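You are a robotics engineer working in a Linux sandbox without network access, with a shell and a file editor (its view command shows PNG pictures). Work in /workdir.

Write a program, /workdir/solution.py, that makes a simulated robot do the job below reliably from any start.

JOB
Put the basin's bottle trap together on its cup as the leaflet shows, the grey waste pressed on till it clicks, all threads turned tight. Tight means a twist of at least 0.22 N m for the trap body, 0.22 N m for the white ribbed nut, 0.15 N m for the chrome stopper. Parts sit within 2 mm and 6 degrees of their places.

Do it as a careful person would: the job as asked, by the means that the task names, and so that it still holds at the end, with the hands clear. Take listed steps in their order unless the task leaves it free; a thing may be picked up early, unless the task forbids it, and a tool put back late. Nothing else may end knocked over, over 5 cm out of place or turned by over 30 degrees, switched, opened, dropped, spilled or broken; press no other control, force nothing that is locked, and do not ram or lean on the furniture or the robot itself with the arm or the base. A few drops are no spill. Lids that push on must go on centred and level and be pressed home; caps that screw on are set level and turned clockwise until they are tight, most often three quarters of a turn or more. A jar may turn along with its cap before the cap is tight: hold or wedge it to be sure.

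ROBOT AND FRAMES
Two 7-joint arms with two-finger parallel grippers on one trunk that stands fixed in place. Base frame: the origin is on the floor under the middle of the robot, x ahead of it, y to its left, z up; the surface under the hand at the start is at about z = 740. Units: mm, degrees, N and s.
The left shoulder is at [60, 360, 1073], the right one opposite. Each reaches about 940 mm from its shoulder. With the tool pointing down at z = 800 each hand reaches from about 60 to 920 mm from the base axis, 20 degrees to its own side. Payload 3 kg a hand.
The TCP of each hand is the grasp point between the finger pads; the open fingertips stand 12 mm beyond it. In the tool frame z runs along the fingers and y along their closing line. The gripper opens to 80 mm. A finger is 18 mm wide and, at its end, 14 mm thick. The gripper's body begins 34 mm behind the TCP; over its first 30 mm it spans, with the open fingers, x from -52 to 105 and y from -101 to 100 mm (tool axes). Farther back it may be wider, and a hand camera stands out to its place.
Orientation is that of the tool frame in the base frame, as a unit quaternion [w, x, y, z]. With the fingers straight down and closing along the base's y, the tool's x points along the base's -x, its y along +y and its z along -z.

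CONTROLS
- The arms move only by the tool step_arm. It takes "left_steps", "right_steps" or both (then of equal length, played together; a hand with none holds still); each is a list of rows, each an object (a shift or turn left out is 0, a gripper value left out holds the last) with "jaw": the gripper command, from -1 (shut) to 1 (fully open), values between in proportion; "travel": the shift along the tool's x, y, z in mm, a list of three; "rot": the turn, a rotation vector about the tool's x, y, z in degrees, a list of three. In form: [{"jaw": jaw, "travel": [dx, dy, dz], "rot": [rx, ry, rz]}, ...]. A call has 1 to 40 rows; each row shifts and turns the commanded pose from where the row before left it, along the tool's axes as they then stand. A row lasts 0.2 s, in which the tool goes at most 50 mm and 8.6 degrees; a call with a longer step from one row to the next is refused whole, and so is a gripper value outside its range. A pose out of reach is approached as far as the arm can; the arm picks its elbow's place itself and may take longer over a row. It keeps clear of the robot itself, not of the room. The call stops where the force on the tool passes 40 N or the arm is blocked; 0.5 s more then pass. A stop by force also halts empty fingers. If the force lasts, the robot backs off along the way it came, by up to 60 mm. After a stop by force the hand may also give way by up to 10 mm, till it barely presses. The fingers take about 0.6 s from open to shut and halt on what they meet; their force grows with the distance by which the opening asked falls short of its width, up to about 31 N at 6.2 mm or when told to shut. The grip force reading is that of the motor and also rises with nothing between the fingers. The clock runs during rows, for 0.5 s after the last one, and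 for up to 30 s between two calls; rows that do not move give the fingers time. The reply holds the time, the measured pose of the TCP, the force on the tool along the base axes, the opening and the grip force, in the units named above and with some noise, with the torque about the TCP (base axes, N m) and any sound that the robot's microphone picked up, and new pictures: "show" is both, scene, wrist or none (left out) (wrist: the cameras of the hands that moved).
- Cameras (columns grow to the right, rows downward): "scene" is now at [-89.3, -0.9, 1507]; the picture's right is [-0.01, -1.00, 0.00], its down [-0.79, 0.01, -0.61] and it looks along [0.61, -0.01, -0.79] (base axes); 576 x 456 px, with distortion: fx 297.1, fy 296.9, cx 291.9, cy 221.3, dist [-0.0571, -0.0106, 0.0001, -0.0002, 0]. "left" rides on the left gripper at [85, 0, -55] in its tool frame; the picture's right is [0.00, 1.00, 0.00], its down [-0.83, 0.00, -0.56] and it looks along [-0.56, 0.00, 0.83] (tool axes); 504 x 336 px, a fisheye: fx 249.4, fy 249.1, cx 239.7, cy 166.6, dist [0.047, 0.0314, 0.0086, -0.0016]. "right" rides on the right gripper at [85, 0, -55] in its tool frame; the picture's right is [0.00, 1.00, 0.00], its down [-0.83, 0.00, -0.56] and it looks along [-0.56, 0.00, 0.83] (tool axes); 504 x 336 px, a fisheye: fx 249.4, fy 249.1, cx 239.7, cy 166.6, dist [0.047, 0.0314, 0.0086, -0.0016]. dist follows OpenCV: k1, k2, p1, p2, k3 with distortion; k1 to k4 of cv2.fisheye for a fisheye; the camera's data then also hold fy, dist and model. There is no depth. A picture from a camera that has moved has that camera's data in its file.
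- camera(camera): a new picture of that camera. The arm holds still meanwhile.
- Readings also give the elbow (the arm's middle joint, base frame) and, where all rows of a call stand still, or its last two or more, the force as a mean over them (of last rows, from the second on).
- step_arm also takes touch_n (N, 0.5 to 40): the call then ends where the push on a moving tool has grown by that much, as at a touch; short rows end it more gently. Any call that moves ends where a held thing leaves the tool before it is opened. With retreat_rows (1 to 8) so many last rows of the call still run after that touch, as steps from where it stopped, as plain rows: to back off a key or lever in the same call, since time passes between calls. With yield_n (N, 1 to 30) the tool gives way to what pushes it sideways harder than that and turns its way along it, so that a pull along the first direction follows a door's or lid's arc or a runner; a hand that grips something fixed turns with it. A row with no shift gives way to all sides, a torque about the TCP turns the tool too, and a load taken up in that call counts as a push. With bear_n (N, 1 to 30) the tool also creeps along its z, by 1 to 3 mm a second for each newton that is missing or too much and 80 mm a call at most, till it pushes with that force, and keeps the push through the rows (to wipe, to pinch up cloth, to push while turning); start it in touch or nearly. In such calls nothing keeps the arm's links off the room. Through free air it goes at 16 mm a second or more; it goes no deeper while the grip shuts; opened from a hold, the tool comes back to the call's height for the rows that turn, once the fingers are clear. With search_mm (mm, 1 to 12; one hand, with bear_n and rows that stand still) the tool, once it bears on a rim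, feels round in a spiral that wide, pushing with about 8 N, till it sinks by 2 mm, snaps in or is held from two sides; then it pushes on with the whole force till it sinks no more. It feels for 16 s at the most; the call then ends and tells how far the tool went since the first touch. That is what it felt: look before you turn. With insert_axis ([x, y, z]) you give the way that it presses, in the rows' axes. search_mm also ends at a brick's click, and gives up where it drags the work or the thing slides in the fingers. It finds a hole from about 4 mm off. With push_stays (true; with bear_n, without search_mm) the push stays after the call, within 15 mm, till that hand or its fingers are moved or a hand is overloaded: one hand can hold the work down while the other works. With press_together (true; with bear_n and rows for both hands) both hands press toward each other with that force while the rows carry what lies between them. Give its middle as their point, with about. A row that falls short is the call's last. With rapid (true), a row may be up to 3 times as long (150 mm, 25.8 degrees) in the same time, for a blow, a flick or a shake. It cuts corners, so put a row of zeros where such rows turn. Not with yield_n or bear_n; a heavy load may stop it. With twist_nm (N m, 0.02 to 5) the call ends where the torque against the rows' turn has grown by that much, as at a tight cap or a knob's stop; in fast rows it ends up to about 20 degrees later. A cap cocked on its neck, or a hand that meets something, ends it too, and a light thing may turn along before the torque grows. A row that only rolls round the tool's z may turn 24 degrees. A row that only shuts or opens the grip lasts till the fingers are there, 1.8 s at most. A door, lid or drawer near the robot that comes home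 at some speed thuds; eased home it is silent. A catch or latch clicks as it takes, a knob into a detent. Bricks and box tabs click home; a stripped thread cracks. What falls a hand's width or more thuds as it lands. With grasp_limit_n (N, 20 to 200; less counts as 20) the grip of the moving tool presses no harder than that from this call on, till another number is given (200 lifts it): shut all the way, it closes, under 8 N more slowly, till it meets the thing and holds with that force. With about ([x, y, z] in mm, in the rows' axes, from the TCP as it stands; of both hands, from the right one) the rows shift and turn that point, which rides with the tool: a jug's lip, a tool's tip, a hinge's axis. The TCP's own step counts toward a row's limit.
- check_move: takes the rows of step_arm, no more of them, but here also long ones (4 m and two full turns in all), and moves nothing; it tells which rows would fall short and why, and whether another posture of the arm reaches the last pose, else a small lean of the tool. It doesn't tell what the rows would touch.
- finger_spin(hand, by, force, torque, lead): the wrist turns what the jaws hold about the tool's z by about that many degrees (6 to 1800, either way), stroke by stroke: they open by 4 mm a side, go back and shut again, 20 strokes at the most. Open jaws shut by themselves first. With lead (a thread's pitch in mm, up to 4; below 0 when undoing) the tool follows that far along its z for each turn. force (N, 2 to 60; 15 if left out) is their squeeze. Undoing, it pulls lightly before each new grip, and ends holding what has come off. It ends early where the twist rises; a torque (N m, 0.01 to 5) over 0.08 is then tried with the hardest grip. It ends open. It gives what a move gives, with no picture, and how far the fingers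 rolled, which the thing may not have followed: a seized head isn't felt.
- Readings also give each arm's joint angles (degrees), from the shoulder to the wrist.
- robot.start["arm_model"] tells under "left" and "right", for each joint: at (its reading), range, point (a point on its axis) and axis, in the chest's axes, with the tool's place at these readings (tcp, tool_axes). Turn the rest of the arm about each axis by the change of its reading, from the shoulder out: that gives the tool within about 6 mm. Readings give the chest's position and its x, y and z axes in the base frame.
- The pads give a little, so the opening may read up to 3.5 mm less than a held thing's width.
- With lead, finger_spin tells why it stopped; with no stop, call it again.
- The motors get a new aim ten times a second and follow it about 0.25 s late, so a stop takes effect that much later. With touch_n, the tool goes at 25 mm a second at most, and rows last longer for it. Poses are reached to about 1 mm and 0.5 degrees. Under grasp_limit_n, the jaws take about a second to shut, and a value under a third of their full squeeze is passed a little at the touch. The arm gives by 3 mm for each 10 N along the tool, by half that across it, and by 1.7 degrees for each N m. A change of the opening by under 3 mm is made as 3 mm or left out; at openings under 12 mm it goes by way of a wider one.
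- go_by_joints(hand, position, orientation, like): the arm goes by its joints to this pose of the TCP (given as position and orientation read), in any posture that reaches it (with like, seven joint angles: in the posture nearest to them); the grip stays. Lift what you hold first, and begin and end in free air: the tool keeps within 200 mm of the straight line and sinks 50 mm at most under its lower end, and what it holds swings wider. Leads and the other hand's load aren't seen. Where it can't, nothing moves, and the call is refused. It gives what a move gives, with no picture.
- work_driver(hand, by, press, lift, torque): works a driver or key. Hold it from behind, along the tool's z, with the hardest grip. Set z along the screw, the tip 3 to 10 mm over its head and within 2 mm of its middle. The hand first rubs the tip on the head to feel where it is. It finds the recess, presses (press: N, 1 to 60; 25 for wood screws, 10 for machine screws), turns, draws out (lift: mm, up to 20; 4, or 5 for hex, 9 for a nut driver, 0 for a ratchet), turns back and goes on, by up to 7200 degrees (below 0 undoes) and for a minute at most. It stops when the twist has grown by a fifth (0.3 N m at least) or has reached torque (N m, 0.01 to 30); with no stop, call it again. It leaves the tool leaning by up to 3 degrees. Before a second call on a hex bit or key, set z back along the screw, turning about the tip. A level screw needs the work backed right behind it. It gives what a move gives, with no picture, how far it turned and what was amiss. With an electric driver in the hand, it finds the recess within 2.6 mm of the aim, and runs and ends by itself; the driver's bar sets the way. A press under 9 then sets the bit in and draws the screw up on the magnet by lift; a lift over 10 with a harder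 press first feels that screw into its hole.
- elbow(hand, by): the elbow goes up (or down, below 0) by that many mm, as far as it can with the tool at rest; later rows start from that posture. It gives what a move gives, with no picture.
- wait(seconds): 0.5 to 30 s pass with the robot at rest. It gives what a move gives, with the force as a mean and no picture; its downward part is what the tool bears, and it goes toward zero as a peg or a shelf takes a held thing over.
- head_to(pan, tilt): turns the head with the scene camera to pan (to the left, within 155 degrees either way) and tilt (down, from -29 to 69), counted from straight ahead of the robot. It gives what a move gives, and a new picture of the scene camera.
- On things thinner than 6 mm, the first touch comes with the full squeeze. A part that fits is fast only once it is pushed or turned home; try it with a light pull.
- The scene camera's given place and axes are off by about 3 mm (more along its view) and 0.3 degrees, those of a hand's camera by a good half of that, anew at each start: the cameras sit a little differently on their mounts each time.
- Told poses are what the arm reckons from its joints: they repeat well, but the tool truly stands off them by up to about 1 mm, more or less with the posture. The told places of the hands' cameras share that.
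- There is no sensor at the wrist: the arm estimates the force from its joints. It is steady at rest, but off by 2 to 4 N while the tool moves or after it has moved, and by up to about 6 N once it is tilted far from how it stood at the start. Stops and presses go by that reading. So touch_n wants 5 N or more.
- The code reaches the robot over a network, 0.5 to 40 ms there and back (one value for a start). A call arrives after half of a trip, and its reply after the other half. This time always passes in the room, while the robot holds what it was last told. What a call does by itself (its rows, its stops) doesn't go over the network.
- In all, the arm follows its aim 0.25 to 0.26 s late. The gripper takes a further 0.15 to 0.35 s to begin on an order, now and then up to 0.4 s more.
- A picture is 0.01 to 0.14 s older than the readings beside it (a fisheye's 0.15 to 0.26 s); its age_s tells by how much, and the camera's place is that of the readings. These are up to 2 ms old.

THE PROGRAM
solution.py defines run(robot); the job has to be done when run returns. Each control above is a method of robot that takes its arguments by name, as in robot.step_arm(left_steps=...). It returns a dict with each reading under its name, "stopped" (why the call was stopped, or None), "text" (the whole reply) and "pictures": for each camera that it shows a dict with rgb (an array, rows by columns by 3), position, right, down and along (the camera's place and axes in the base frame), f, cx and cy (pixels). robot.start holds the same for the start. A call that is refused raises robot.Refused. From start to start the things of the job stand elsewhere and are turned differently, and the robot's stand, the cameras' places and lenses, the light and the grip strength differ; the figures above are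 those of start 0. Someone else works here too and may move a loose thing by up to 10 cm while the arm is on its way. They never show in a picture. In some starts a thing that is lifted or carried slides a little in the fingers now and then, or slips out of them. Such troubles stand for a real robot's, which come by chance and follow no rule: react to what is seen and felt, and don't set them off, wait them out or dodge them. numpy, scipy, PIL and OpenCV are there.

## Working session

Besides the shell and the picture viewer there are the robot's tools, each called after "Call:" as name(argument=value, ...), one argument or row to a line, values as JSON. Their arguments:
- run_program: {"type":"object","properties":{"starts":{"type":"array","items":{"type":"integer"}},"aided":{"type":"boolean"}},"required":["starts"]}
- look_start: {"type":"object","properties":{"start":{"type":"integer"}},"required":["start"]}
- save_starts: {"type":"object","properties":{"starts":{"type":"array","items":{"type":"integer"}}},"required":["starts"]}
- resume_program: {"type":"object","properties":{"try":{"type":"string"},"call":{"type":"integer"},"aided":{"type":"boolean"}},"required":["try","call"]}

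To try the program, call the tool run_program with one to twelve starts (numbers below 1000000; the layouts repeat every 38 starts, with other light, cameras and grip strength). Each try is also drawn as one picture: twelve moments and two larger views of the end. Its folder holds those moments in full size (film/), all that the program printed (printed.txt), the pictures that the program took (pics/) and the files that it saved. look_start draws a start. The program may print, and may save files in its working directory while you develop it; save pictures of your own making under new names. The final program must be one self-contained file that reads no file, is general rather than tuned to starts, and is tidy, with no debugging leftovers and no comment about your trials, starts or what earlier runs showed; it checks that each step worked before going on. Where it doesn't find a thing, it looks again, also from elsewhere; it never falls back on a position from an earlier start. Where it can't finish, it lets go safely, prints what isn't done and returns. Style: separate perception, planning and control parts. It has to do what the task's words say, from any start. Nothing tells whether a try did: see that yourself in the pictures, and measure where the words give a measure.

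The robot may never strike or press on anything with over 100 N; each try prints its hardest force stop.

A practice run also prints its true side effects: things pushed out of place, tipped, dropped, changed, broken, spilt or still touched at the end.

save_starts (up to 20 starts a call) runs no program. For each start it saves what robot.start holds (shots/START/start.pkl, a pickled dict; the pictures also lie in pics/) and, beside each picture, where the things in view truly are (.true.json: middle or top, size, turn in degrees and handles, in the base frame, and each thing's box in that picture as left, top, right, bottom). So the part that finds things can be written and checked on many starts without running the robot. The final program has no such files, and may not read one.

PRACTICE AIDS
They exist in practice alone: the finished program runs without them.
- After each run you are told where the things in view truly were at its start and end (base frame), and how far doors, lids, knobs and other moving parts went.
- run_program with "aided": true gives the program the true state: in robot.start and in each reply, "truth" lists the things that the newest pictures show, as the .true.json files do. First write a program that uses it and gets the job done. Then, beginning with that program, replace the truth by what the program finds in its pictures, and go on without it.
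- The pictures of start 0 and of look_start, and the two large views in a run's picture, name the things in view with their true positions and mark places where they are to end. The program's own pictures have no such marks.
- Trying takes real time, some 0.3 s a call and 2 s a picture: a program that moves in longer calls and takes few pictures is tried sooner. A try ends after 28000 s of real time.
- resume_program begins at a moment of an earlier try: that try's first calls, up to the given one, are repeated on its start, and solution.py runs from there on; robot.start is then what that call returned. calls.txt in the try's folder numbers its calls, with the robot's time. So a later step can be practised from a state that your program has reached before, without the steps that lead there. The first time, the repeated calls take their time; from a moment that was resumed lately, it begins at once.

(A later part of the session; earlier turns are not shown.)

```bash
cd /workdir; cat src/b_perception.py
```

```text
# ======================================================================
# Perception
# ======================================================================

CAMERA_MOUNT = shift(85, 0, -55) @ turn(Y, -34.25) @ turn(Z, 90)


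class View:
    """A picture, and the camera that took it."""

    def __init__(self, picture, tool=None, mount=None, gap=None):
        self.rgb = picture['rgb']
        self.size = np.array(self.rgb.shape[1::-1])
        self.focal = np.array([picture['f'], picture['fy']])
        self.centre = np.array([picture['cx'], picture['cy']]) - 0.5
        self.lens = np.array(picture['dist'])
        self.fisheye = picture['model'] == 'fisheye'
        self.camera = shift(*picture['position'])
        self.camera[:3, :3] = Rotation.from_matrix(
            np.array([picture['right'], picture['down'], picture['along']]).T).as_matrix()
        self.fingers = np.zeros((0, 4))
        if tool is not None:
            self.tool = moved(self.camera @ inverse(shift(*-mount[:3, 3]) @ mount), tool[:3, 3] - self.camera[:3, 3])
            self.camera = self.tool @ mount
            self.fingers = finger_balls(gap)
        self.eye = self.camera[:3, 3]
        self.smooth = cv2.GaussianBlur(self.rgb.astype(np.float32), (0, 0), 0.7)
        self.tone = np.log(self.smooth + 4)

    def project(self, points):
        local = (points - self.camera[:3, 3]) @ self.camera[:3, :3]
        aside = np.hypot(local[..., 0], local[..., 1]) + 1e-9
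        angle = np.arctan2(aside, local[..., 2])
        if self.fisheye:
            radius = angle * np.polyval([*self.lens[3::-1], 1], np.minimum(angle, 1.3) ** 2)
        else:
            slope = np.tan(np.minimum(angle, 1.0))
            radius = slope * np.polyval([*self.lens[1::-1], 1], slope ** 2)
        return local[..., :2] * (radius / aside)[..., None] * self.focal + self.centre

    def shows(self, pixels):
        return ((pixels > 1) & (pixels < self.size - 2)).all(-1)

    def fingers_hide(self, points):
        if not len(self.fingers):
            return np.zeros(len(points), bool)
        sight, middles = points - self.eye, carry(self.tool, self.fingers[:, :3]) - self.eye
        length = norm(sight)[:, None]
        along = sight @ middles.T / length
        nearest = np.minimum(along, length)
        return ((middles ** 2).sum(1) - nearest * (2 * along - nearest) < (self.fingers[:, 3] + 2.2) ** 2).any(1)


def sample(image, pixels):
    """The image's values at fractional pixel places (an array of at least two axes, then u and v)."""
    flat = pixels.reshape(-1, pixels.shape[-2], 2).astype(np.float32)
    values = cv2.remap(image, flat, None, cv2.INTER_LINEAR, borderMode=cv2.BORDER_REPLICATE)
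    return values.reshape(pixels.shape[:-1] + image.shape[2:])


def plan_grid(frame, half, cell):
    """Points of a level grid round the frame's origin; rows run along its x."""
    rows, columns = (np.arange(-reach, reach + cell / 2, cell) for reach in half)
    local = np.stack(np.broadcast_arrays(rows[:, None], columns, 0.0), -1)
    return carry(frame, local)


def surfaces(views, points):
    """The share of the views in which each point looks like wood, dark board or paper."""
    votes = np.zeros((4,) + points.shape[:-1], np.float32)
    for view in views:
        pixels = view.project(points)
        tone = sample(view.tone, pixels)
        shown = view.shows(pixels)
        warmth = tone[..., 0] - tone[..., 2]
        wood = shown & (warmth > 0.45)
        if wood.any():
            wood = shown & (warmth > np.median(warmth[wood]) - 0.25)
            pale = tone.mean(-1) > np.median(tone[wood].mean(-1)) + 0.3
            votes += [wood, shown & ~wood & ~pale, shown & ~wood & pale, shown]
    return votes[:3] / np.maximum(votes[3], 1)


def best_placing(views, frame, half, cell, turns, pattern):
    """Where near the frame a pattern fits the surfaces best.

    The pattern holds a weight for wood, board and paper in each of its cells.
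    """
    best = (-np.inf, None)
    for degrees in turns:
        turned = frame @ turn(Z, degrees)
        points = plan_grid(turned, np.add(half, (np.array(pattern.shape[1:]) - 1) / 2 * cell), cell)
        score = sum(cv2.matchTemplate(seen, weights, cv2.TM_CCORR)
                    for seen, weights in zip(surfaces(views, points), pattern.astype(np.float32)))
        place = np.array(np.unravel_index(score.argmax(), score.shape)) * cell - half
        best = max(best, (score.max(), turned @ shift(*place)), key=lambda found: found[0])
    return best[1]


def find_board(views, guess=None):
    """The pose of the parts board's top: anywhere ahead, or else close to a guess."""
    cell = 5.0 if guess is None else 2.0
    past = (abs(plan_grid(np.eye(4), BOARD_HALF + 30, cell)[..., :2]) - BOARD_HALF).max(-1)
    inside = np.clip(-past / cell, -1, 1) * np.where(past > -30, 1, 0.2)
    pattern = np.stack([-inside, np.maximum(inside, -0.3), 0 * inside])
    if guess is None:
        return best_placing(views, shift(620, 0, BOARD_Z), (250, 400), cell, np.arange(-30, 31, 1.5), pattern)
    return best_placing(views, guess, (16, 16), cell, np.arange(-2, 2.1, 0.25), pattern)


def find_leaflet(views, board):
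    """The pose of the leaflet's stand, from the edge on which its sheet meets the table."""
    back, side, _ = np.moveaxis(plan_grid(np.eye(4), (40, LEAFLET_HALF + 40), 5.0), -1, 0)
    sheet = np.where((back > 0) & (abs(side) < LEAFLET_HALF + 2), 1.0, -1.0)
    pattern = np.stack([-sheet, np.maximum(sheet, 0) / 2, sheet])
    behind = board @ shift(BOARD_HALF[0] + 140, 0, TABLE_Z - BOARD_Z)
    return best_placing(views, behind, (150, 250), 5.0, np.arange(-40, 41, 2), pattern)


def find_wall(views, board):
    """How far to the right of the board's middle the table ends; a wall may stand there."""
    points = plan_grid(board @ shift(z=TABLE_Z - BOARD_Z), (BOARD_HALF[0] + 100, 900), 5.0)
    wood = cv2.morphologyEx(surfaces(views, points)[0], cv2.MORPH_OPEN, np.ones((3, 9)))
    ends = [900 - 5.0 * np.argmax(row > 0.5) for row in wood if (row[:100] > 0.5).any()]
    return float(np.median(ends)) - 20 if ends else BOARD_HALF[1] + 150


class Pads:
    """The outline of the open fingers' dark pads, in the tool frame."""

    SIDES = np.array([[(8.65, 43.3, 9.25), (8.65, 47, 9.3)], [(9.05, 49.2, 6.2), (9.25, 49.2, -3.6)],
                      [(5.9, 47.55, -6.75), (-3.8, 47.85, -6.45)], [(-7.2, 47.3, -6.7), (-7.2, 42.6, -6.6)]])
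    middle = np.zeros(3)

    def outline(self, _):
        starts, ends = np.vstack([self.SIDES, self.SIDES[:, ::-1] * [1, -1, 1]]).swapaxes(0, 1)
        return np.linspace(starts, ends, 8, axis=1).reshape(-1, 3), np.repeat((ends - starts) / 4, 8, 0)


class Trace:
    """The edges of a shape as they should lie in a view."""

    def __init__(self, shape, pose, view, blockers=()):
        points, ways = shape.outline((view.eye - pose[:3, 3]) @ pose[:3, :3])
        points, ways = carry(pose, points), ways @ pose[:3, :3].T
        pixels = view.project(points)
        along = (view.project(points + ways / 20) - pixels) * 20
        self.whole_length = norm(along).sum()
        keep = view.shows(pixels) & ~view.fingers_hide(points)
        for thing in blockers:
            local = carry(inverse(thing.pose), np.vstack([points, view.eye]))
            keep &= ~thing.shape.hides(local[:-1], local[-1], skin=-1.0)
        self.view, self.points, self.pixels = view, points[keep], pixels[keep]
        self.lengths = norm(along[keep])
        self.normals = along[keep] @ [[0, 1], [-1, 0]] / (self.lengths[:, None] + 1e-9)

    def edges_across(self, reach):
        """Offsets along the normals (px), and how clear an edge each point has at each of them."""
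        offsets = np.arange(-reach - 1, reach + 1.1, 0.5)
        across = self.pixels[:, None] + offsets[:, None] * self.normals[:, None]
        aside = self.normals[:, None] @ [[0, 1], [-1, 0]]
        profile = sum(sample(self.view.smooth, across + step * aside) for step in (-1, 0, 1)) / 3
        slope = norm(profile[:, 2:] - profile[:, :-2])
        before, here, after = slope[:, :-2], slope[:, 1:-1], slope[:, 2:]
        contrast = here / (profile[:, 2:-2].mean(-1) + 25)
        return (offsets[2:-2] + (before - after) / np.minimum(before - 2 * here + after, -1e-6) / 4,
                np.where((here >= before) & (here > after), clearness(contrast), 0))

    def nearest_edges(self, reach):
        """For each point: how far along its normal the likeliest edge lies (px), and how clear it is."""
        offsets, clear = self.edges_across(reach)
        best = np.arange(len(clear)), (clear * np.exp(-np.linspace(-1, 1, clear.shape[1]) ** 2)).argmax(1)
        return offsets[best] * (clear[best] > 0), clear[best]

    def slopes(self, middle, axes):
        """How far each point goes along its normal (px) for a mm along and a degree about each axis."""
        motions = np.concatenate([np.broadcast_to(axes.T[:, None], (3,) + self.points.shape),
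                                  np.radians(np.cross(axes.T[:, None], self.points - middle))])
        return ((self.view.project(self.points + motions / 10) - self.pixels) * self.normals).sum(-1) * 10


def clearness(contrast):
    """0 to 1: how surely a change of colour (per px, as a share of the brightness) is an edge."""
    return contrast ** 2 / (contrast ** 2 + 0.07 ** 2)


def traces(shape, pose, views, blockers):
    return [trace for trace in (Trace(shape, pose, view, blockers) for view in views) if len(trace.points) > 5]


def nudged(shape, pose, step, axes):
    return moved(spun(pose, axes @ step[3:], 1, Thing(shape, pose).middle), axes @ step[:3])


def leap(shape, pose, views, slack, blockers=(), axes=np.eye(3), reach=10):
    """Of many poses within the slack, about the one whose outline lies on the most edges."""
    shown = traces(shape, pose, views, blockers)
    if not shown:
        return pose
    slopes = np.hstack([trace.slopes(Thing(shape, pose).middle, axes) for trace in shown]).astype(np.float32)
    clear = np.vstack([trace.edges_across(reach)[1] * trace.lengths[:, None] for trace in shown]).astype(np.float32)
    chance = np.random.default_rng(0)
    leaders = np.zeros((1, 6))
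    for spread, blur in ((0.8, 3.0), (0.35, 2.3), (0.15, 1.8)):
        tries = np.vstack([leaders, chance.choice(leaders, 800) + chance.normal(0, spread, (800, 6)) * slack])
        columns = (tries.astype(np.float32) @ slopes + reach) * 2
        rows = np.broadcast_to(np.arange(len(clear), dtype=np.float32), columns.shape)
        score = cv2.remap(cv2.GaussianBlur(clear, (0, 1), blur), columns, rows, cv2.INTER_LINEAR).sum(1)
        score *= 1 - 0.03 * ((tries / np.maximum(slack, 1e-3)) ** 2).sum(1)
        leaders = tries[np.argsort(-score)[:12]]
    return nudged(shape, pose, leaders[0], axes)


def refine(shape, pose, views, slack, blockers=(), axes=np.eye(3), reaches=(2.5, 2, 1.5, 1.5)):
    """Fits the pose to the nearest edges in the views.

    `slack` tells how far the first pose may be off: mm along and degrees about each of the `axes`.
    """
    change = np.zeros(6)
    stiffness = np.diag(1 / np.maximum(slack, 1e-3) ** 2)
    for reach in reaches:
        matrix, vector = stiffness.copy(), -stiffness @ change
        for trace in traces(shape, pose, views, blockers):
            offsets, clear = trace.nearest_edges(reach)
            slopes = trace.slopes(Thing(shape, pose).middle, axes)
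            weights = clear * trace.lengths / 8 / (1 + (2 * offsets / reach) ** 2)
            matrix += slopes * weights @ slopes.T
            vector += slopes * weights @ offsets
        step = np.linalg.solve(matrix, vector)
        change += step
        pose = nudged(shape, pose, step, axes)
    return pose


def fit(shape, pose, views, slack, blockers=(), axes=np.eye(3)):
    """The pose near the given one at which the shape matches the views best."""
    return refine(shape, leap(shape, pose, views, np.array(slack), blockers, axes), views, slack, blockers, axes)


def find_mount(picture):
    """Where a hand's camera truly sits on the tool, from how it sees the open fingers."""
    view = View(picture)
    view.camera = CAMERA_MOUNT
    trace = Trace(Pads(), np.eye(4), view)
    grid = np.stack(np.meshgrid(*[np.arange(-7, 7.1, 0.5)] * 2, np.arange(-4, 4.1, 2)), -1).reshape(-1, 3)
    offsets = grid @ CAMERA_MOUNT[:3, :3].T
    pixels = view.project(trace.points + offsets[:, None])
    darker = sample(view.tone, pixels - 1.5 * trace.normals) - sample(view.tone, pixels + 1.5 * trace.normals)
    rough = shift(*offsets[np.clip(darker.mean(-1), -0.5, 0.5).sum(1).argmax()])
    return inverse(refine(Pads(), rough, [view], (9, 9, 9, 0, 0, 0), reaches=(2, 2, 1.5, 1.5))) @ CAMERA_MOUNT
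```

```bash
cd /workdir; cat src/b_search.py
```

```text
DIRECTIONS = 8
LOOSE = np.array([3, 3, 4, 8, 8, 8])     # how far a rough pose may be off
EDGE_TILT = 20            # of a part that stands half on the board
# Brightness, warmth and greenness beside the board's (as logarithms): the lowest and highest usual values.
COLOURS = {'pale': ((0.45, 0.08, 0), (2, 0.2, 0.04)), 'grey': ((-0.2, 0.03, 0), (0.5, 0.08, 0.02)),
           'red': ((-0.6, 0.75, -0.6), (0.2, 1.5, -0.28)), 'blue': ((-0.9, -1.3, -0.08), (0.2, -0.6, 0.05)),
           'black': ((-2, 0, -0.03), (-0.65, 0.15, 0.03))}
PART_COLOURS = {'waste': 'grey', 'seal': 'red', 'washer': 'blue', 'gasket': 'black'}


def edge_maps(image):
    """For each direction: how clear an edge that runs that way is at each pixel."""
    across, down = (cv2.Sobel(image, -1, *order, scale=1 / 8) for order in ((1, 0), (0, 1)))
    add = np.ones((1, 3), np.float32)
    first, second = cv2.transform(down * down - across * across, add), cv2.transform(-2 * across * down, add)
    size = np.hypot(first, second) + 1e-6
    clear = clearness(np.sqrt(size) / (cv2.transform(image, add / 3) + 25))
    maps = [clear * np.maximum((first * np.cos(angle) + second * np.sin(angle)) / size, 0) ** 2
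            for angle in np.radians(steps(DIRECTIONS)).astype(np.float32)]
    return np.array([edges - cv2.blur(edges, (11, 11)) for edges in maps])


def direction_of(ways):
    """The edge map that goes with each way (to the right and down in the picture)."""
    return np.round(np.arctan2(ways[:, 1], ways[:, 0]) / np.pi * DIRECTIONS).astype(int) % DIRECTIONS


def balanced(ways):
    """Weights for stretches of edge, such that long straight runs count for less."""
    lengths, directions = norm(ways), direction_of(ways)
    return lengths / np.sqrt(np.bincount(directions, lengths)[directions] + 1e-6)


def colour_maps(view, board):
    """How like each of the parts' colours each pixel is."""
    pixels = view.project(plan_grid(board, BOARD_HALF - 10, 12))
    shown = view.shows(pixels) & (pixels[..., 1] < 0.7 * view.size[1])
    if shown.sum() < 12:
        return np.full((len(COLOURS),) + view.tone.shape[:2], 0.5, np.float32)
    mix = np.array([[1 / 3, 1 / 3, 1 / 3], [1, 0, -1], [-0.5, 1, -0.5]], np.float32)
    colour = cv2.transform(view.tone - np.median(sample(view.tone, pixels)[shown], 0), mix)
    return np.array([np.exp(-(((colour - np.clip(colour, *usual)) / [0.35, 0.12, 0.12]) ** 2).sum(-1))
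                     for usual in COLOURS.values()], np.float32)


def colour_of(name):
    return list(COLOURS).index(PART_COLOURS.get(name, 'pale'))


def view_worth(view, points, pixels):
    """How well a view shows each point: from above, from near, and clear of the fingers."""
    sight = view.eye - points
    clear = view.shows(pixels) & (pixels[..., 1] < 0.7 * view.size[1])
    return (clear * 250 ** 2 * sight[..., 2] ** 4 / (sight ** 2).sum(-1) ** 3).astype(np.float32)


def rest_poses(name):
    """The ways in which a part may lie, with its middle over the origin and its lowest point at 0."""
    shape, poses = SHAPES[name], []
    for tilt in REST_TILTS[name] + ((EDGE_TILT,) if shape.height < 60 else ()):
        lying = tilt % 180 > 0
        rolls = (-90, 90) if name == 'body' and lying else (0,)
        headings = steps(int(shape.reach * 0.6) if lying or name == 'body' else 1)
        poses += [turn(Z, heading) @ turn(Y, tilt) @ turn(Z, roll) @ shift(*-shape.middle)
                  for heading in headings for roll in rolls]
    return [moved(pose, -carry(pose, shape.hull)[:, 2].min() * Z) for pose in poses]


class Survey:
    """The edges and colours that some views agree on, in a stack of plans over an area of the table."""

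    CELL = np.array([2.0, 2.0, 5.0])
    BORDER = 32

    def __init__(self, views, world, frame, half):
        self.world, self.frame = world, moved(frame, (TABLE_Z - frame[2, 3]) * Z)
        grid = plan_grid(self.frame, np.add(half, self.BORDER * self.CELL[0]), self.CELL[0])
        self.spots = grid[self.BORDER:-self.BORDER, self.BORDER:-self.BORDER]
        self.colours = {view: colour_maps(view, world.board) for view in views}
        self.plans = []
        for level in np.arange(0, 110, self.CELL[2]):
            points, cues, worths = grid + level * Z, 0, 0
            for view, maps in self.colours.items():
                pixels = view.project(points)
                worth = view_worth(view, points, pixels)
                cues += worth * np.array([*edge_maps(sample(view.smooth, pixels)), *(sample(m, pixels) for m in maps)])
                worths += worth
            self.plans.append(cues / np.maximum(worths, 0.02))

    def gather(self, points, cues, weights):
        """For each spot: the weighted mean of the cues at these offsets from it."""
        rows, columns = self.spots.shape[:2]
        total = np.zeros((rows, columns), np.float32)
        cells = np.round(points / self.CELL).astype(int) + [self.BORDER, self.BORDER, 0]
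        for (row, column, level), cue, weight in zip(cells, cues, weights / weights.sum()):
            cv2.scaleAdd(self.plans[level][cue, row:row + rows, column:column + columns], weight, total, total)
        return total

    def match(self, name, pose):
        """For each spot: how well the part, seen from above in this pose, fits there."""
        shape, eye = SHAPES[name], carry(inverse(pose), 300 * Z[None])[0]
        points, ways = shape.outline(eye)
        ways = ways @ pose[1::-1, :3].T
        skin = shape.skin[~shape.hides(shape.skin, eye)]
        edges = self.gather(carry(pose, points), direction_of(ways), balanced(ways))
        colour = self.gather(carry(pose, skin), [DIRECTIONS + colour_of(name)] * len(skin), np.ones(len(skin)))
        return edges * (0.25 + colour)

    def likely_poses(self, name, free, count=16):
        """The best few poses of the part, with no more than two of a kind at one spot."""
        past, found = self.world.past_board(self.spots), []
        floors = {TABLE_Z: past > -15, BOARD_Z: past < 30}
        if name in ON_RAILS:
            floors[RAIL_Z] = past < 0
        for rest in rest_poses(name):
            on_edge = abs(tilt_of(rest) - EDGE_TILT) < 1
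            for floor, allowed in ({TABLE_Z: abs(past) < 25} if on_edge else floors).items():
                pose = moved(rest, (floor - TABLE_Z) * Z)
                score = self.match(name, pose) * (allowed & free)
                for _ in range(5):
                    row, column = np.unravel_index(score.argmax(), score.shape)
                    found.append((score[row, column], self.spots[row, column], pose))
                    cv2.circle(score, (column, row), 12, 0, -1)
        kept = []
        for _, spot, pose in sorted(found, key=lambda entry: -entry[0]):
            rivals = [other for place, other in kept if norm(place - spot) < 30 and abs(tilt_of(pose) - tilt_of(other)) < 1]
            if len(rivals) < 2 and all(norm(pose - other).max() > 0.7 for other in rivals):
                kept.append((spot, pose))
            if len(kept) == count:
                break
        return [moved(self.frame, spot - self.frame[:3, 3]) @ pose for spot, pose in kept]


def fitness(shape, pose, views, blockers=()):
    """0 to 1: the share of the shape's outline that lies on clear edges in the views."""
    found, seen = 0.0, 0.0
    for trace in traces(shape, pose, views, blockers):
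        offsets, clear = trace.nearest_edges(2)
        share = trace.lengths.sum() / trace.whole_length
        found += share * np.average(clear * np.exp(-(offsets / 1.2) ** 2),
                                    weights=balanced(trace.normals * trace.lengths[:, None]))
        seen += share
    return found / max(seen, 0.4)


def colour_match(name, pose, views, colours):
    shape, matches = SHAPES[name], [[0.5]]
    for view in views:
        skin = shape.skin[~shape.hides(shape.skin, carry(inverse(pose), view.eye[None])[0])]
        pixels = view.project(carry(pose, skin))
        if view.shows(pixels).any():
            matches.append(sample(colours[view][colour_of(name)], pixels[None, view.shows(pixels)])[0])
    return np.concatenate(matches).mean()


def settle(name, pose, views, world):
    """Fits a part that rests on the table, the board or its rails: its fitness and its pose."""
    shape = SHAPES[name]
    free = fit(shape, leap(shape, pose, views, LOOSE), views, LOOSE)
    middle, hull = Thing(shape, free).middle, carry(free, shape.hull)
    sunk = (world.floor_at(hull) - hull[:, 2]).max()
    straddles = np.ptp(world.floor_at(hull)) > 0
    belief = 0.95 if straddles and abs(sunk) < 4 else 0.7
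    tilt = min(REST_TILTS[name], key=lambda rest: abs(rest - tilt_of(free)))
    side = np.cross(Z, free[:3, 2])
    resting = spun(free, side / (norm(side) + 1e-12), tilt - tilt_of(free), middle)
    lowest = carry(resting, shape.hull)[:, 2].min()
    floor = world.floor_at(middle)
    if name in ON_RAILS and lowest > (BOARD_Z + RAIL_Z) / 2:
        floor = RAIL_Z
    resting = fit(shape, moved(resting, (floor - lowest) * Z), views, (3, 3, 0, 0, 0, 6))
    return max((belief * fitness(shape, free, views), free), (fitness(shape, resting, views), resting),
               key=lambda fit: fit[0])


def sightings(name, poses, views, world, colours):
    """(score, Thing) for each of the rough poses, once fitted to the views that show it best."""
    found = []
    for pose in poses:
        middle = Thing(SHAPES[name], pose).middle
        worth = {view: view_worth(view, middle, view.project(middle)) for view in views}
        best = [view for view in sorted(views, key=worth.get)[-3:] if worth[view] > 0.02]
        if best:
            score, pose = settle(name, pose, best, world)
            found.append((score * (0.4 + 0.6 * colour_match(name, pose, best, colours)), Thing(SHAPES[name], pose)))
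    return found


def overlap(first, second):
    """Whether two things take up the same ground."""
    plans = [cv2.convexHull(carry(thing.pose, thing.shape.hull)[:, :2].astype(np.float32))
             for thing in (first, second)]
    return cv2.intersectConvexConvex(*plans)[0] > 0.3 * min(map(cv2.contourArea, plans))


def find_parts(views, world, names, frame, half):
    """{name: (score, Thing)}: the set of sightings in an area that explains the views best."""
    survey = Survey(views, world, frame, half)
    free = world.things_distance(survey.spots + 15 * Z, but=names) > 8
    others = [thing for name, thing in world.things.items() if name not in names]
    sets = [(0.0, {})]
    for name in names:
        options = [(score, thing) for score, thing
                   in sightings(name, survey.likely_poses(name, free), views, world, survey.colours)
                   if not any(overlap(thing, other) for other in others)]
        sets += [(total + score * thing.shape.reach, {**found, name: (score, thing)})
                 for total, found in sets for score, thing in options
                 if not any(norm(thing.middle - other.middle) < 90 and overlap(thing, other) for _, other in found.values())]
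        sets = sorted(sets, key=lambda entry: -entry[0])[:60]
    return sets[0][1]


def study_part(views, world, name, near, half=36):
    """(score, Thing) for one part in close views, whichever way it lies; None if it isn't about there."""
    found = find_parts(views, world, [name], moved(world.board, near - world.board[:3, 3]), (half, half))
    if not found:
        return None
    shape, middle = SHAPES[name], found[name][1].middle
    poses = [leap(shape, moved(rest, middle - Thing(shape, rest).middle), views, LOOSE) for rest in rest_poses(name)]
    poses.sort(key=lambda pose: -fitness(shape, pose, views))
    colours = {view: colour_maps(view, world.board) for view in views}
    return max([found[name]] + sightings(name, poses[:4], views, world, colours), key=lambda sighting: sighting[0])
```

```bash
cd /workdir; cat src/c_planning.py src/c_plans.py
```

```text
# ======================================================================
# Planning
# ======================================================================

class Kinematics:
    """Forward and inverse kinematics of one arm, for many postures at once."""

    def __init__(self, model, chest):
        self.zero = np.array(model['at'])
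        self.low, self.high = np.array(model['range']).T
        self.points = carry(chest, np.array(model['point']))
        axes = np.array(model['axis']) @ chest[:3, :3].T
        self.axes = axes / norm(axes)[:, None]
        self.cross = np.array([np.cross(np.eye(3), axis) for axis in self.axes])
        tool = shift(*model['tcp'])
        tool[:3, :3] = Rotation.from_matrix(np.array(model['tool_axes']).T).as_matrix()
        self.tool = chest @ tool

    def forward(self, joints):
        """Tool poses, and a point on and the direction of each joint's axis."""
        angles = np.radians(joints - self.zero)[:, :, None, None]
        turns = np.eye(3) + np.sin(angles) * self.cross + (1 - np.cos(angles)) * (self.cross @ self.cross)
        link = np.tile(np.eye(4), (len(joints), 1, 1))
        points, axes = np.empty((2, len(joints), 7, 3))
        for j in range(7):
            points[:, j] = link[:, :3, :3] @ self.points[j] + link[:, :3, 3]
            axes[:, j] = link[:, :3, :3] @ self.axes[j]
            link[:, :3, :3] = link[:, :3, :3] @ turns[:, j]
            link[:, :3, 3] = points[:, j] - link[:, :3, :3] @ self.points[j]
        return link @ self.tool, points, axes

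    def solve(self, targets, joints, rounds=40):
        """Postures near `joints` for the target poses, and which of them get there."""
        joints = np.array(np.broadcast_to(joints, (len(targets), 7)), float)
        middle, half = (self.low + self.high) / 2, (self.high - self.low) / 2
        for left in range(rounds, -1, -1):
            tools, points, axes = self.forward(joints)
            twist = Rotation.from_matrix(targets[:, :3, :3] @ tools[:, :3, :3].transpose(0, 2, 1))
            error = np.c_[(targets[:, :3, 3] - tools[:, :3, 3]) / 300, twist.as_rotvec()][..., None]
            if not left:
                break
            columns = np.concatenate([np.cross(axes, tools[:, None, :3, 3] - points) / 300, axes], 2)
            jacobian = columns.transpose(0, 2, 1)
            ease = -np.radians(joints) * [0, 0, 0.25, 0, 0.05, 0, 0] - 0.5 * ((joints - middle) / half) ** 7
            ease = ease[..., None] * (left > 8)
            step = (ease + columns @ np.linalg.solve(jacobian @ columns + 2e-3 * np.eye(6),
                                                     error - jacobian @ ease))[..., 0]
            step *= np.minimum(1, 0.4 / (abs(step).max(1, keepdims=True) + 1e-9))
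            joints = np.clip(joints + np.degrees(step), self.low + 5, self.high - 5)
        return joints, norm(error[..., 0]) < 2e-3

    def strain(self, joints):
        """How awkward postures are: near limits, stretched out or with the elbow swung aside."""
        room = np.minimum(joints - self.low, self.high - joints)
        return ((np.maximum(25 - room, 0) ** 2).sum(-1) / 200 + (joints[..., 2] / 60) ** 2
                + (np.maximum(45 - joints[..., 3], 0) / 15) ** 2
                + (np.maximum(20 - joints[..., 5], 0) / 10) ** 2)

    def postures(self, targets):
        """The easiest posture for each target pose and its strain (infinite out of reach)."""
        seeds = np.array([[0, 15, 0, 110, 0, 55, roll] for roll in (-160, -45, 70)], float)
        joints, reached = self.solve(np.repeat(targets, len(seeds), 0), np.tile(seeds, (len(targets), 1)))
        strain = np.where(reached, self.strain(joints), np.inf).reshape(len(targets), -1)
        best = np.arange(len(targets)) * len(seeds) + strain.argmin(1)
        return joints[best], strain.min(1)

    def arm_balls(self, joints):
        """Middles and radii of balls that cover the forearm and the wrist."""
        _, points, axes = self.forward(joints)
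        elbow, wrist = points[:, 3], points[:, 5]
        middles = [wrist + share * (elbow - wrist) for share in (0, 0.25, 0.5, 0.75, 1)]
        middles += [wrist + 65 * side * axes[:, 5] for side in (-1, 1)]
        return np.stack(middles, 1), np.array([65, 70, 70, 70, 75, 55, 55], float)


def room_of(distance, poses, balls):
    """The least free space round the balls at each pose, by a distance function."""
    return (distance(carry(poses, balls[:, :3])) - balls[:, 3]).min(-1)


def arm_room(world, kinematics, joints):
    middles, radii = kinematics.arm_balls(joints)
    return (world.distance(middles) - radii).min(-1)


def plan_look(world, hand, target, distance, elevations=(75, 60), headings=steps(12), unlike=None):
    """Tool pose, posture and cost for a free view of the target, or None.

    `unlike` is a camera position that the new one should lie well to the side of.
    """
    cameras = np.array([shift(*target) @ turn(Z, heading) @ turn(Y, 90 + elevation) @ turn(Z, 90)
                        @ shift(z=-distance) for elevation in elevations for heading in headings])
    tools = cameras @ turn(X, -6) @ inverse(hand.mount)
    sight = target + (cameras[:, None, :3, 3] - target) * np.linspace(75 / distance, 1, 8)[:, None]
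    cost = np.maximum(35 - world.things_distance(sight).min(1), 0) / 5
    if unlike is not None:
        cost += np.maximum(0.75 - norm(cameras[:, :3, 3] - unlike) / distance, 0) * 12
    cost[room_of(world.distance, tools, hand.balls()) < 25] = np.inf
    joints, strain = hand.kinematics.postures(tools)
    cost += strain + norm(joints - hand.joints) / 150
    cost[arm_room(world, hand.kinematics, joints) < 25] = np.inf
    best = cost.argmin()
    return (tools[best], joints[best], cost[best]) if np.isfinite(cost[best]) else None


def plan_rest(world, hand):
    """Tool pose and posture for an idle hand: up, back, and as far aside as the wall allows."""
    spots = np.array([[380, aside if hand.side == 'left' else -aside, 1150.0] for aside in range(520, 200, -20)])
    goal = shift(*spots[np.argmax(world.wall_distance(spots) > 150)]) @ TOOL_DOWN
    return goal, hand.kinematics.postures(goal[None])[0][0]


def plan_route(world, hand, goal, goal_joints):
    """How to get to a pose: (where to rise to, pose and posture to swing to), or None.

    The last bit, from the end of the swing to the goal, is a straight line.
    """
    kinematics, balls = hand.kinematics, hand.balls()
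    ends = np.array([hand.pose, goal])
    wanted = min(25.0, room_of(world.distance, ends, balls).min() - 2)
    heights = np.array([0, 50, 110, 180, 260])
    raised = [kinematics.solve(moved(np.tile(end, (len(heights), 1, 1)), heights[:, None] * Z), joints)[0]
              for end, joints in zip(ends, (hand.joints, goal_joints))]
    raised[0][0], raised[1][0] = hand.joints, goal_joints
    tools = [kinematics.forward(joints)[0] for joints in raised]
    tools[0][0], tools[1][0] = ends
    for up, down in sorted(itertools.product(range(len(heights)), repeat=2), key=sum):
        swing = np.linspace(raised[0][up], raised[1][down], 40)
        legs = np.vstack([np.linspace(hand.joints, raised[0][up], 8), np.linspace(raised[1][down], goal_joints, 8)])
        if (room_of(world.distance, kinematics.forward(swing)[0], balls).min() > 25
                and arm_room(world, kinematics, swing).min() > 15
                and room_of(world.distance, kinematics.forward(legs)[0], balls).min() > min(wanted, 6)):
            return tools[0][up] if up else None, tools[1][down], raised[1][down]
    return None


FINGER_COUNT = len(finger_balls(0))
MOST_LEAN = 52                # of the tool, when it picks a part up or sets it down
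STAND_OFF = 55                # how far back along the tool a hand waits before it grips
HOLDER_STAND_OFF = 130


def lean_of(tools):
    return 180 - tilt_of(tools)


def crowding(world, tools, balls, but=()):
    """The cost of having things close to the hand at each pose; infinite where it would hit one."""
    room = room_of(lambda points: world.things_distance(points, but), tools, balls)
    return np.where(room < 4, np.inf, (np.maximum(22 - room, 0) / 7) ** 2)


def clears_floor(distance, tools, balls):
    return ((room_of(distance, tools, balls[:FINGER_COUNT]) > 0.3)
            & (room_of(distance, tools, balls[FINGER_COUNT:]) > 5))


def cheapest(world, hand, tools, costs, stand_offs):
    """(cost, index, posture at its stand-off) of the best of some tool poses, or None."""
    order = np.argsort(costs)[:min(np.isfinite(costs).sum(), 120)]
    if not len(order):
        return None
    joints, strain = hand.kinematics.postures(tools[order])
    waiting, reached = hand.kinematics.solve(stand_offs[order], joints)
    room = np.minimum(*(arm_room(world, hand.kinematics, posture) for posture in (joints, waiting)))
    total = np.where(reached & (room > 10), costs[order] + strain + hand.kinematics.strain(waiting), np.inf)
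    best = total.argmin()
    return (total[best], order[best], waiting[best]) if np.isfinite(total[best]) else None


def grip_pose(name, heading=0.0, slant=0.0):
    """The tool in a part's frame."""
    part = PARTS[name]
    return (turn(Z, heading) @ shift(0, part.aside, part.pivot) @ turn(Y, slant)
            @ shift(z=part.grip - part.pivot) @ TOOL_DOWN)


def restings(name, grip):
    """The poses in which a part held in this grip can be set on a floor at height 0, the most upright first."""
    shape, balls = SHAPES[name], hand_balls(PARTS[name].opening)
    for tilt, side in itertools.product(REST_TILTS[name], (90, -90)):
        pose = turn(Y, tilt) @ turn(Z, side - heading_of(grip[:3, 1])) @ shift(*-shape.middle)
        pose = moved(pose, -carry(pose, shape.hull)[:, 2].min() * Z)
        if lean_of(pose @ grip) < MOST_LEAN + 6 and clears_floor(lambda points: points[..., 2], pose @ grip, balls):
            yield pose


def plan_pick(world, hand, name):
    """(cost, grip, posture at the stand-off), or None.

    A straight grip is best. Failing that, a slanted one serves to set the part down more upright or more freely.
    """
    thing, balls = world.things[name], hand_balls(PARTS[name].opening)
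    grips, costs = [], []
    for slant in np.arange(-135, 136, 7.5):
        tilts = [tilt_of(pose) for pose in restings(name, grip_pose(name, slant=slant))
                 if lean_of(pose @ grip_pose(name, slant=slant)) < MOST_LEAN]
        if tilts and tilts[0] < max(tilt_of(thing.pose) - 30, 1):
            grips += [grip_pose(name, heading, slant) for heading in steps(36)]
            costs += [25 * (slant != 0) + tilts[0] / 3 + ((abs(slant) - tilts[0]) / 25) ** 2] * 36
    grips, costs = np.array(grips), np.array(costs)
    tools = thing.pose @ grips
    fair = (lean_of(tools) < MOST_LEAN) & (abs(tools[:, 2, 1]) < 0.45)
    grips, tools = grips[fair], tools[fair]
    costs = costs[fair] + (lean_of(tools) / 25) ** 2 + (tools[:, 2, 1] / 0.12) ** 2
    if name == 'body':
        costs += 2 * (1 + grips[:, 0, 0])     # its outlet is best kept out of the camera's view
    for back in (0, 15, 35, STAND_OFF):
        costs += crowding(world, tools @ shift(z=-back), balls, but=[name]) / 4
        costs += crowding(world, moved(tools, back * Z), balls, but=[name]) / 4
        costs[room_of(thing.distance, tools @ shift(z=-back), balls) < 0.5] = np.inf
    costs[~clears_floor(world.floor_distance, tools, balls)] = np.inf
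    best = cheapest(world, hand, tools, costs, tools @ shift(z=-STAND_OFF))
    return best and (best[0], grips[best[1]], best[2])


def board_spots(world, margin):
    return plan_grid(world.board, BOARD_HALF - margin, 15).reshape(-1, 3)


def elbow_room(world, spots, but=()):
    """How far spots on the board are from everything that stands up from it."""
    distances = [world.things_distance(spots + height * Z, but) for height in (5, 30, 80)]
    return np.min(distances + [rails.distance(spots) for rails in world.rails], 0)


def plan_work_spots(world, hands):
    """Spots on the board with their costs for building the trap: in easy reach of both hands, with room round them."""
    spots = board_spots(world, 50)
    spots = spots[abs(spots[:, 1]) < 200]
    costs = (np.maximum(105 - elbow_room(world, spots, but=['cup']), 0) / 20) ** 2 + (spots[:, 1] / 120) ** 2
    for hand in hands:
        tools = np.array([shift(*spot + 270 * Z) @ TOOL_DOWN for spot in spots])
        costs += hand.kinematics.postures(tools)[1]
    return spots, costs


def plan_spare_spots(world, name, near):
    """Spots on the board with their costs for setting a part down."""
    spots = board_spots(world, 15 + SHAPES[name].reach * 0.8)
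    room = elbow_room(world, spots, but=[name]) - SHAPES[name].reach
    return spots, np.where(room > 5, (np.maximum(60 - room, 0) / 25) ** 2 + norm(spots - near) / 200, np.inf)


def plan_set_down(world, hand, name, spots, spot_costs):
    """The tool pose at which the held part rests on one of the spots and a posture above it, or None."""
    grip, balls = inverse(hand.load.pose), hand_balls(PARTS[name].opening)
    order = np.argsort(spot_costs)[:50]
    for resting in restings(name, grip):
        tools = np.array([shift(*spots[i]) @ turn(Z, heading) @ resting @ grip for i in order for heading in steps(18)])
        costs = np.repeat(spot_costs[order], 18) + crowding(world, tools, hand.balls())
        for away in (tools, tools @ shift(z=-STAND_OFF), moved(tools, STAND_OFF * Z)):
            costs += crowding(world, away, balls) / 2
        best = cheapest(world, hand, tools, costs, moved(tools, STAND_OFF * Z))
        if best:
            return tools[best[1]], best[2]
    return None


def plan_over(world, hand, goal, grip, wound_up=False):
    """A tool pose and posture for a grip on something at `goal`, turned about its axis as suits the arm.

    `wound_up` asks for much room to turn the wrist clockwise.
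    """
    tools = np.array([goal @ turn(Z, heading) @ grip for heading in steps(24)])
    joints, costs = hand.kinematics.postures(tools)
    costs += abs(joints[:, 6] - (WOUND_UP if wound_up else -20)) / 60 + crowding(world, tools, hand.balls(), but=['cup'])
    if not np.isfinite(costs.min()):
        raise Trouble(f'the {hand.side} hand cannot get over the cup')
    return tools[costs.argmin()], joints[costs.argmin()]


WOUND_UP, RUN_OUT = 90, -180    # the last joint's angles at the ends of a stroke
TIGHTENING_TURN = 45
# Heights over the cup's foot at which the trap can be held against the twist on each thread.
HOLDS = {'body': (18, 25), 'nut': (18, 25, 50, 65, 85), 'stopper': (18, 25, 50, 65, 85, 127, 167)}


def plan_hold(world, hand, holder, name):
    """How the holder keeps the trap still while the hand tightens a part, or None.

    It gives the hand's tool pose on the part, how far the hand must lift the trap for the holder to fit,
    the holder's tool pose, and its posture at the stand-off.
    """
    trap, balls = world.things['cup'], hand_balls(80)
    grips = np.array([turn(Z, heading) @ shift(z=height) @ turn(Y, 90 + pitch) @ turn(Z, roll) @ shift(z=-3)
                      for height in HOLDS[name] for heading in steps(24) for pitch in (0, 7, 14, 21)
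                      for roll in (0, 180)])
    room = np.min([room_of(trap.shape.distance, grips @ shift(z=-back), hand_balls(gap))
                   for back, gap in ((0, 68), (0, 80), (25, 80), (50, 80))], 0)
    grips, own_costs = grips[room > 3], np.maximum(6 - room[room > 3], 0)
    top = trap.pose @ shift(z=PARTS[name].seat + PARTS[name].grip)
    turned = hand.joints[6] - np.arange(WOUND_UP, RUN_OUT + TIGHTENING_TURN, -15)
    tops = np.array([moved(levelled(hand.pose @ TOOL_DOWN), top[:3, 3] - hand.pose[:3, 3]) @ TOOL_DOWN @ turn(Z, degrees)
                     for degrees in turned])
    swept = hand_balls(PARTS[name].opening)
    swept = np.vstack([np.c_[carry(turn(Z, degrees), swept[:, :3]), swept[:, 3]]
                       for degrees in np.linspace(0, TIGHTENING_TURN, 4)])
    for lift in (0, 45, 70, 100, 130):
        tools = moved(trap.pose, lift * Z) @ grips
        costs = own_costs + sum(crowding(world, tools @ shift(z=-back), balls, but=['cup'])
                                for back in np.linspace(0, HOLDER_STAND_OFF, 5)) / 3
        costs[room_of(world.floor_distance, tools, balls) < 10] = np.inf
        costs[tools[:, 1, 2] * (1 if holder.side == 'right' else -1) < 0.1] = np.inf
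        while (best := cheapest(world, holder, tools, costs, tools @ shift(z=-HOLDER_STAND_OFF))) and best[0] < 12:
            middles = carry(tools[best[1]], balls[:, :3]) - lift * Z
            room = room_of(lambda points: (norm(points[..., None, :] - middles) - balls[:, 3]).min(-1), tops, swept)
            if room.max() > 14:
                return tops[room.argmax()], lift, tools[best[1]], best[2]
            costs[best[1]] = np.inf
    return None
```

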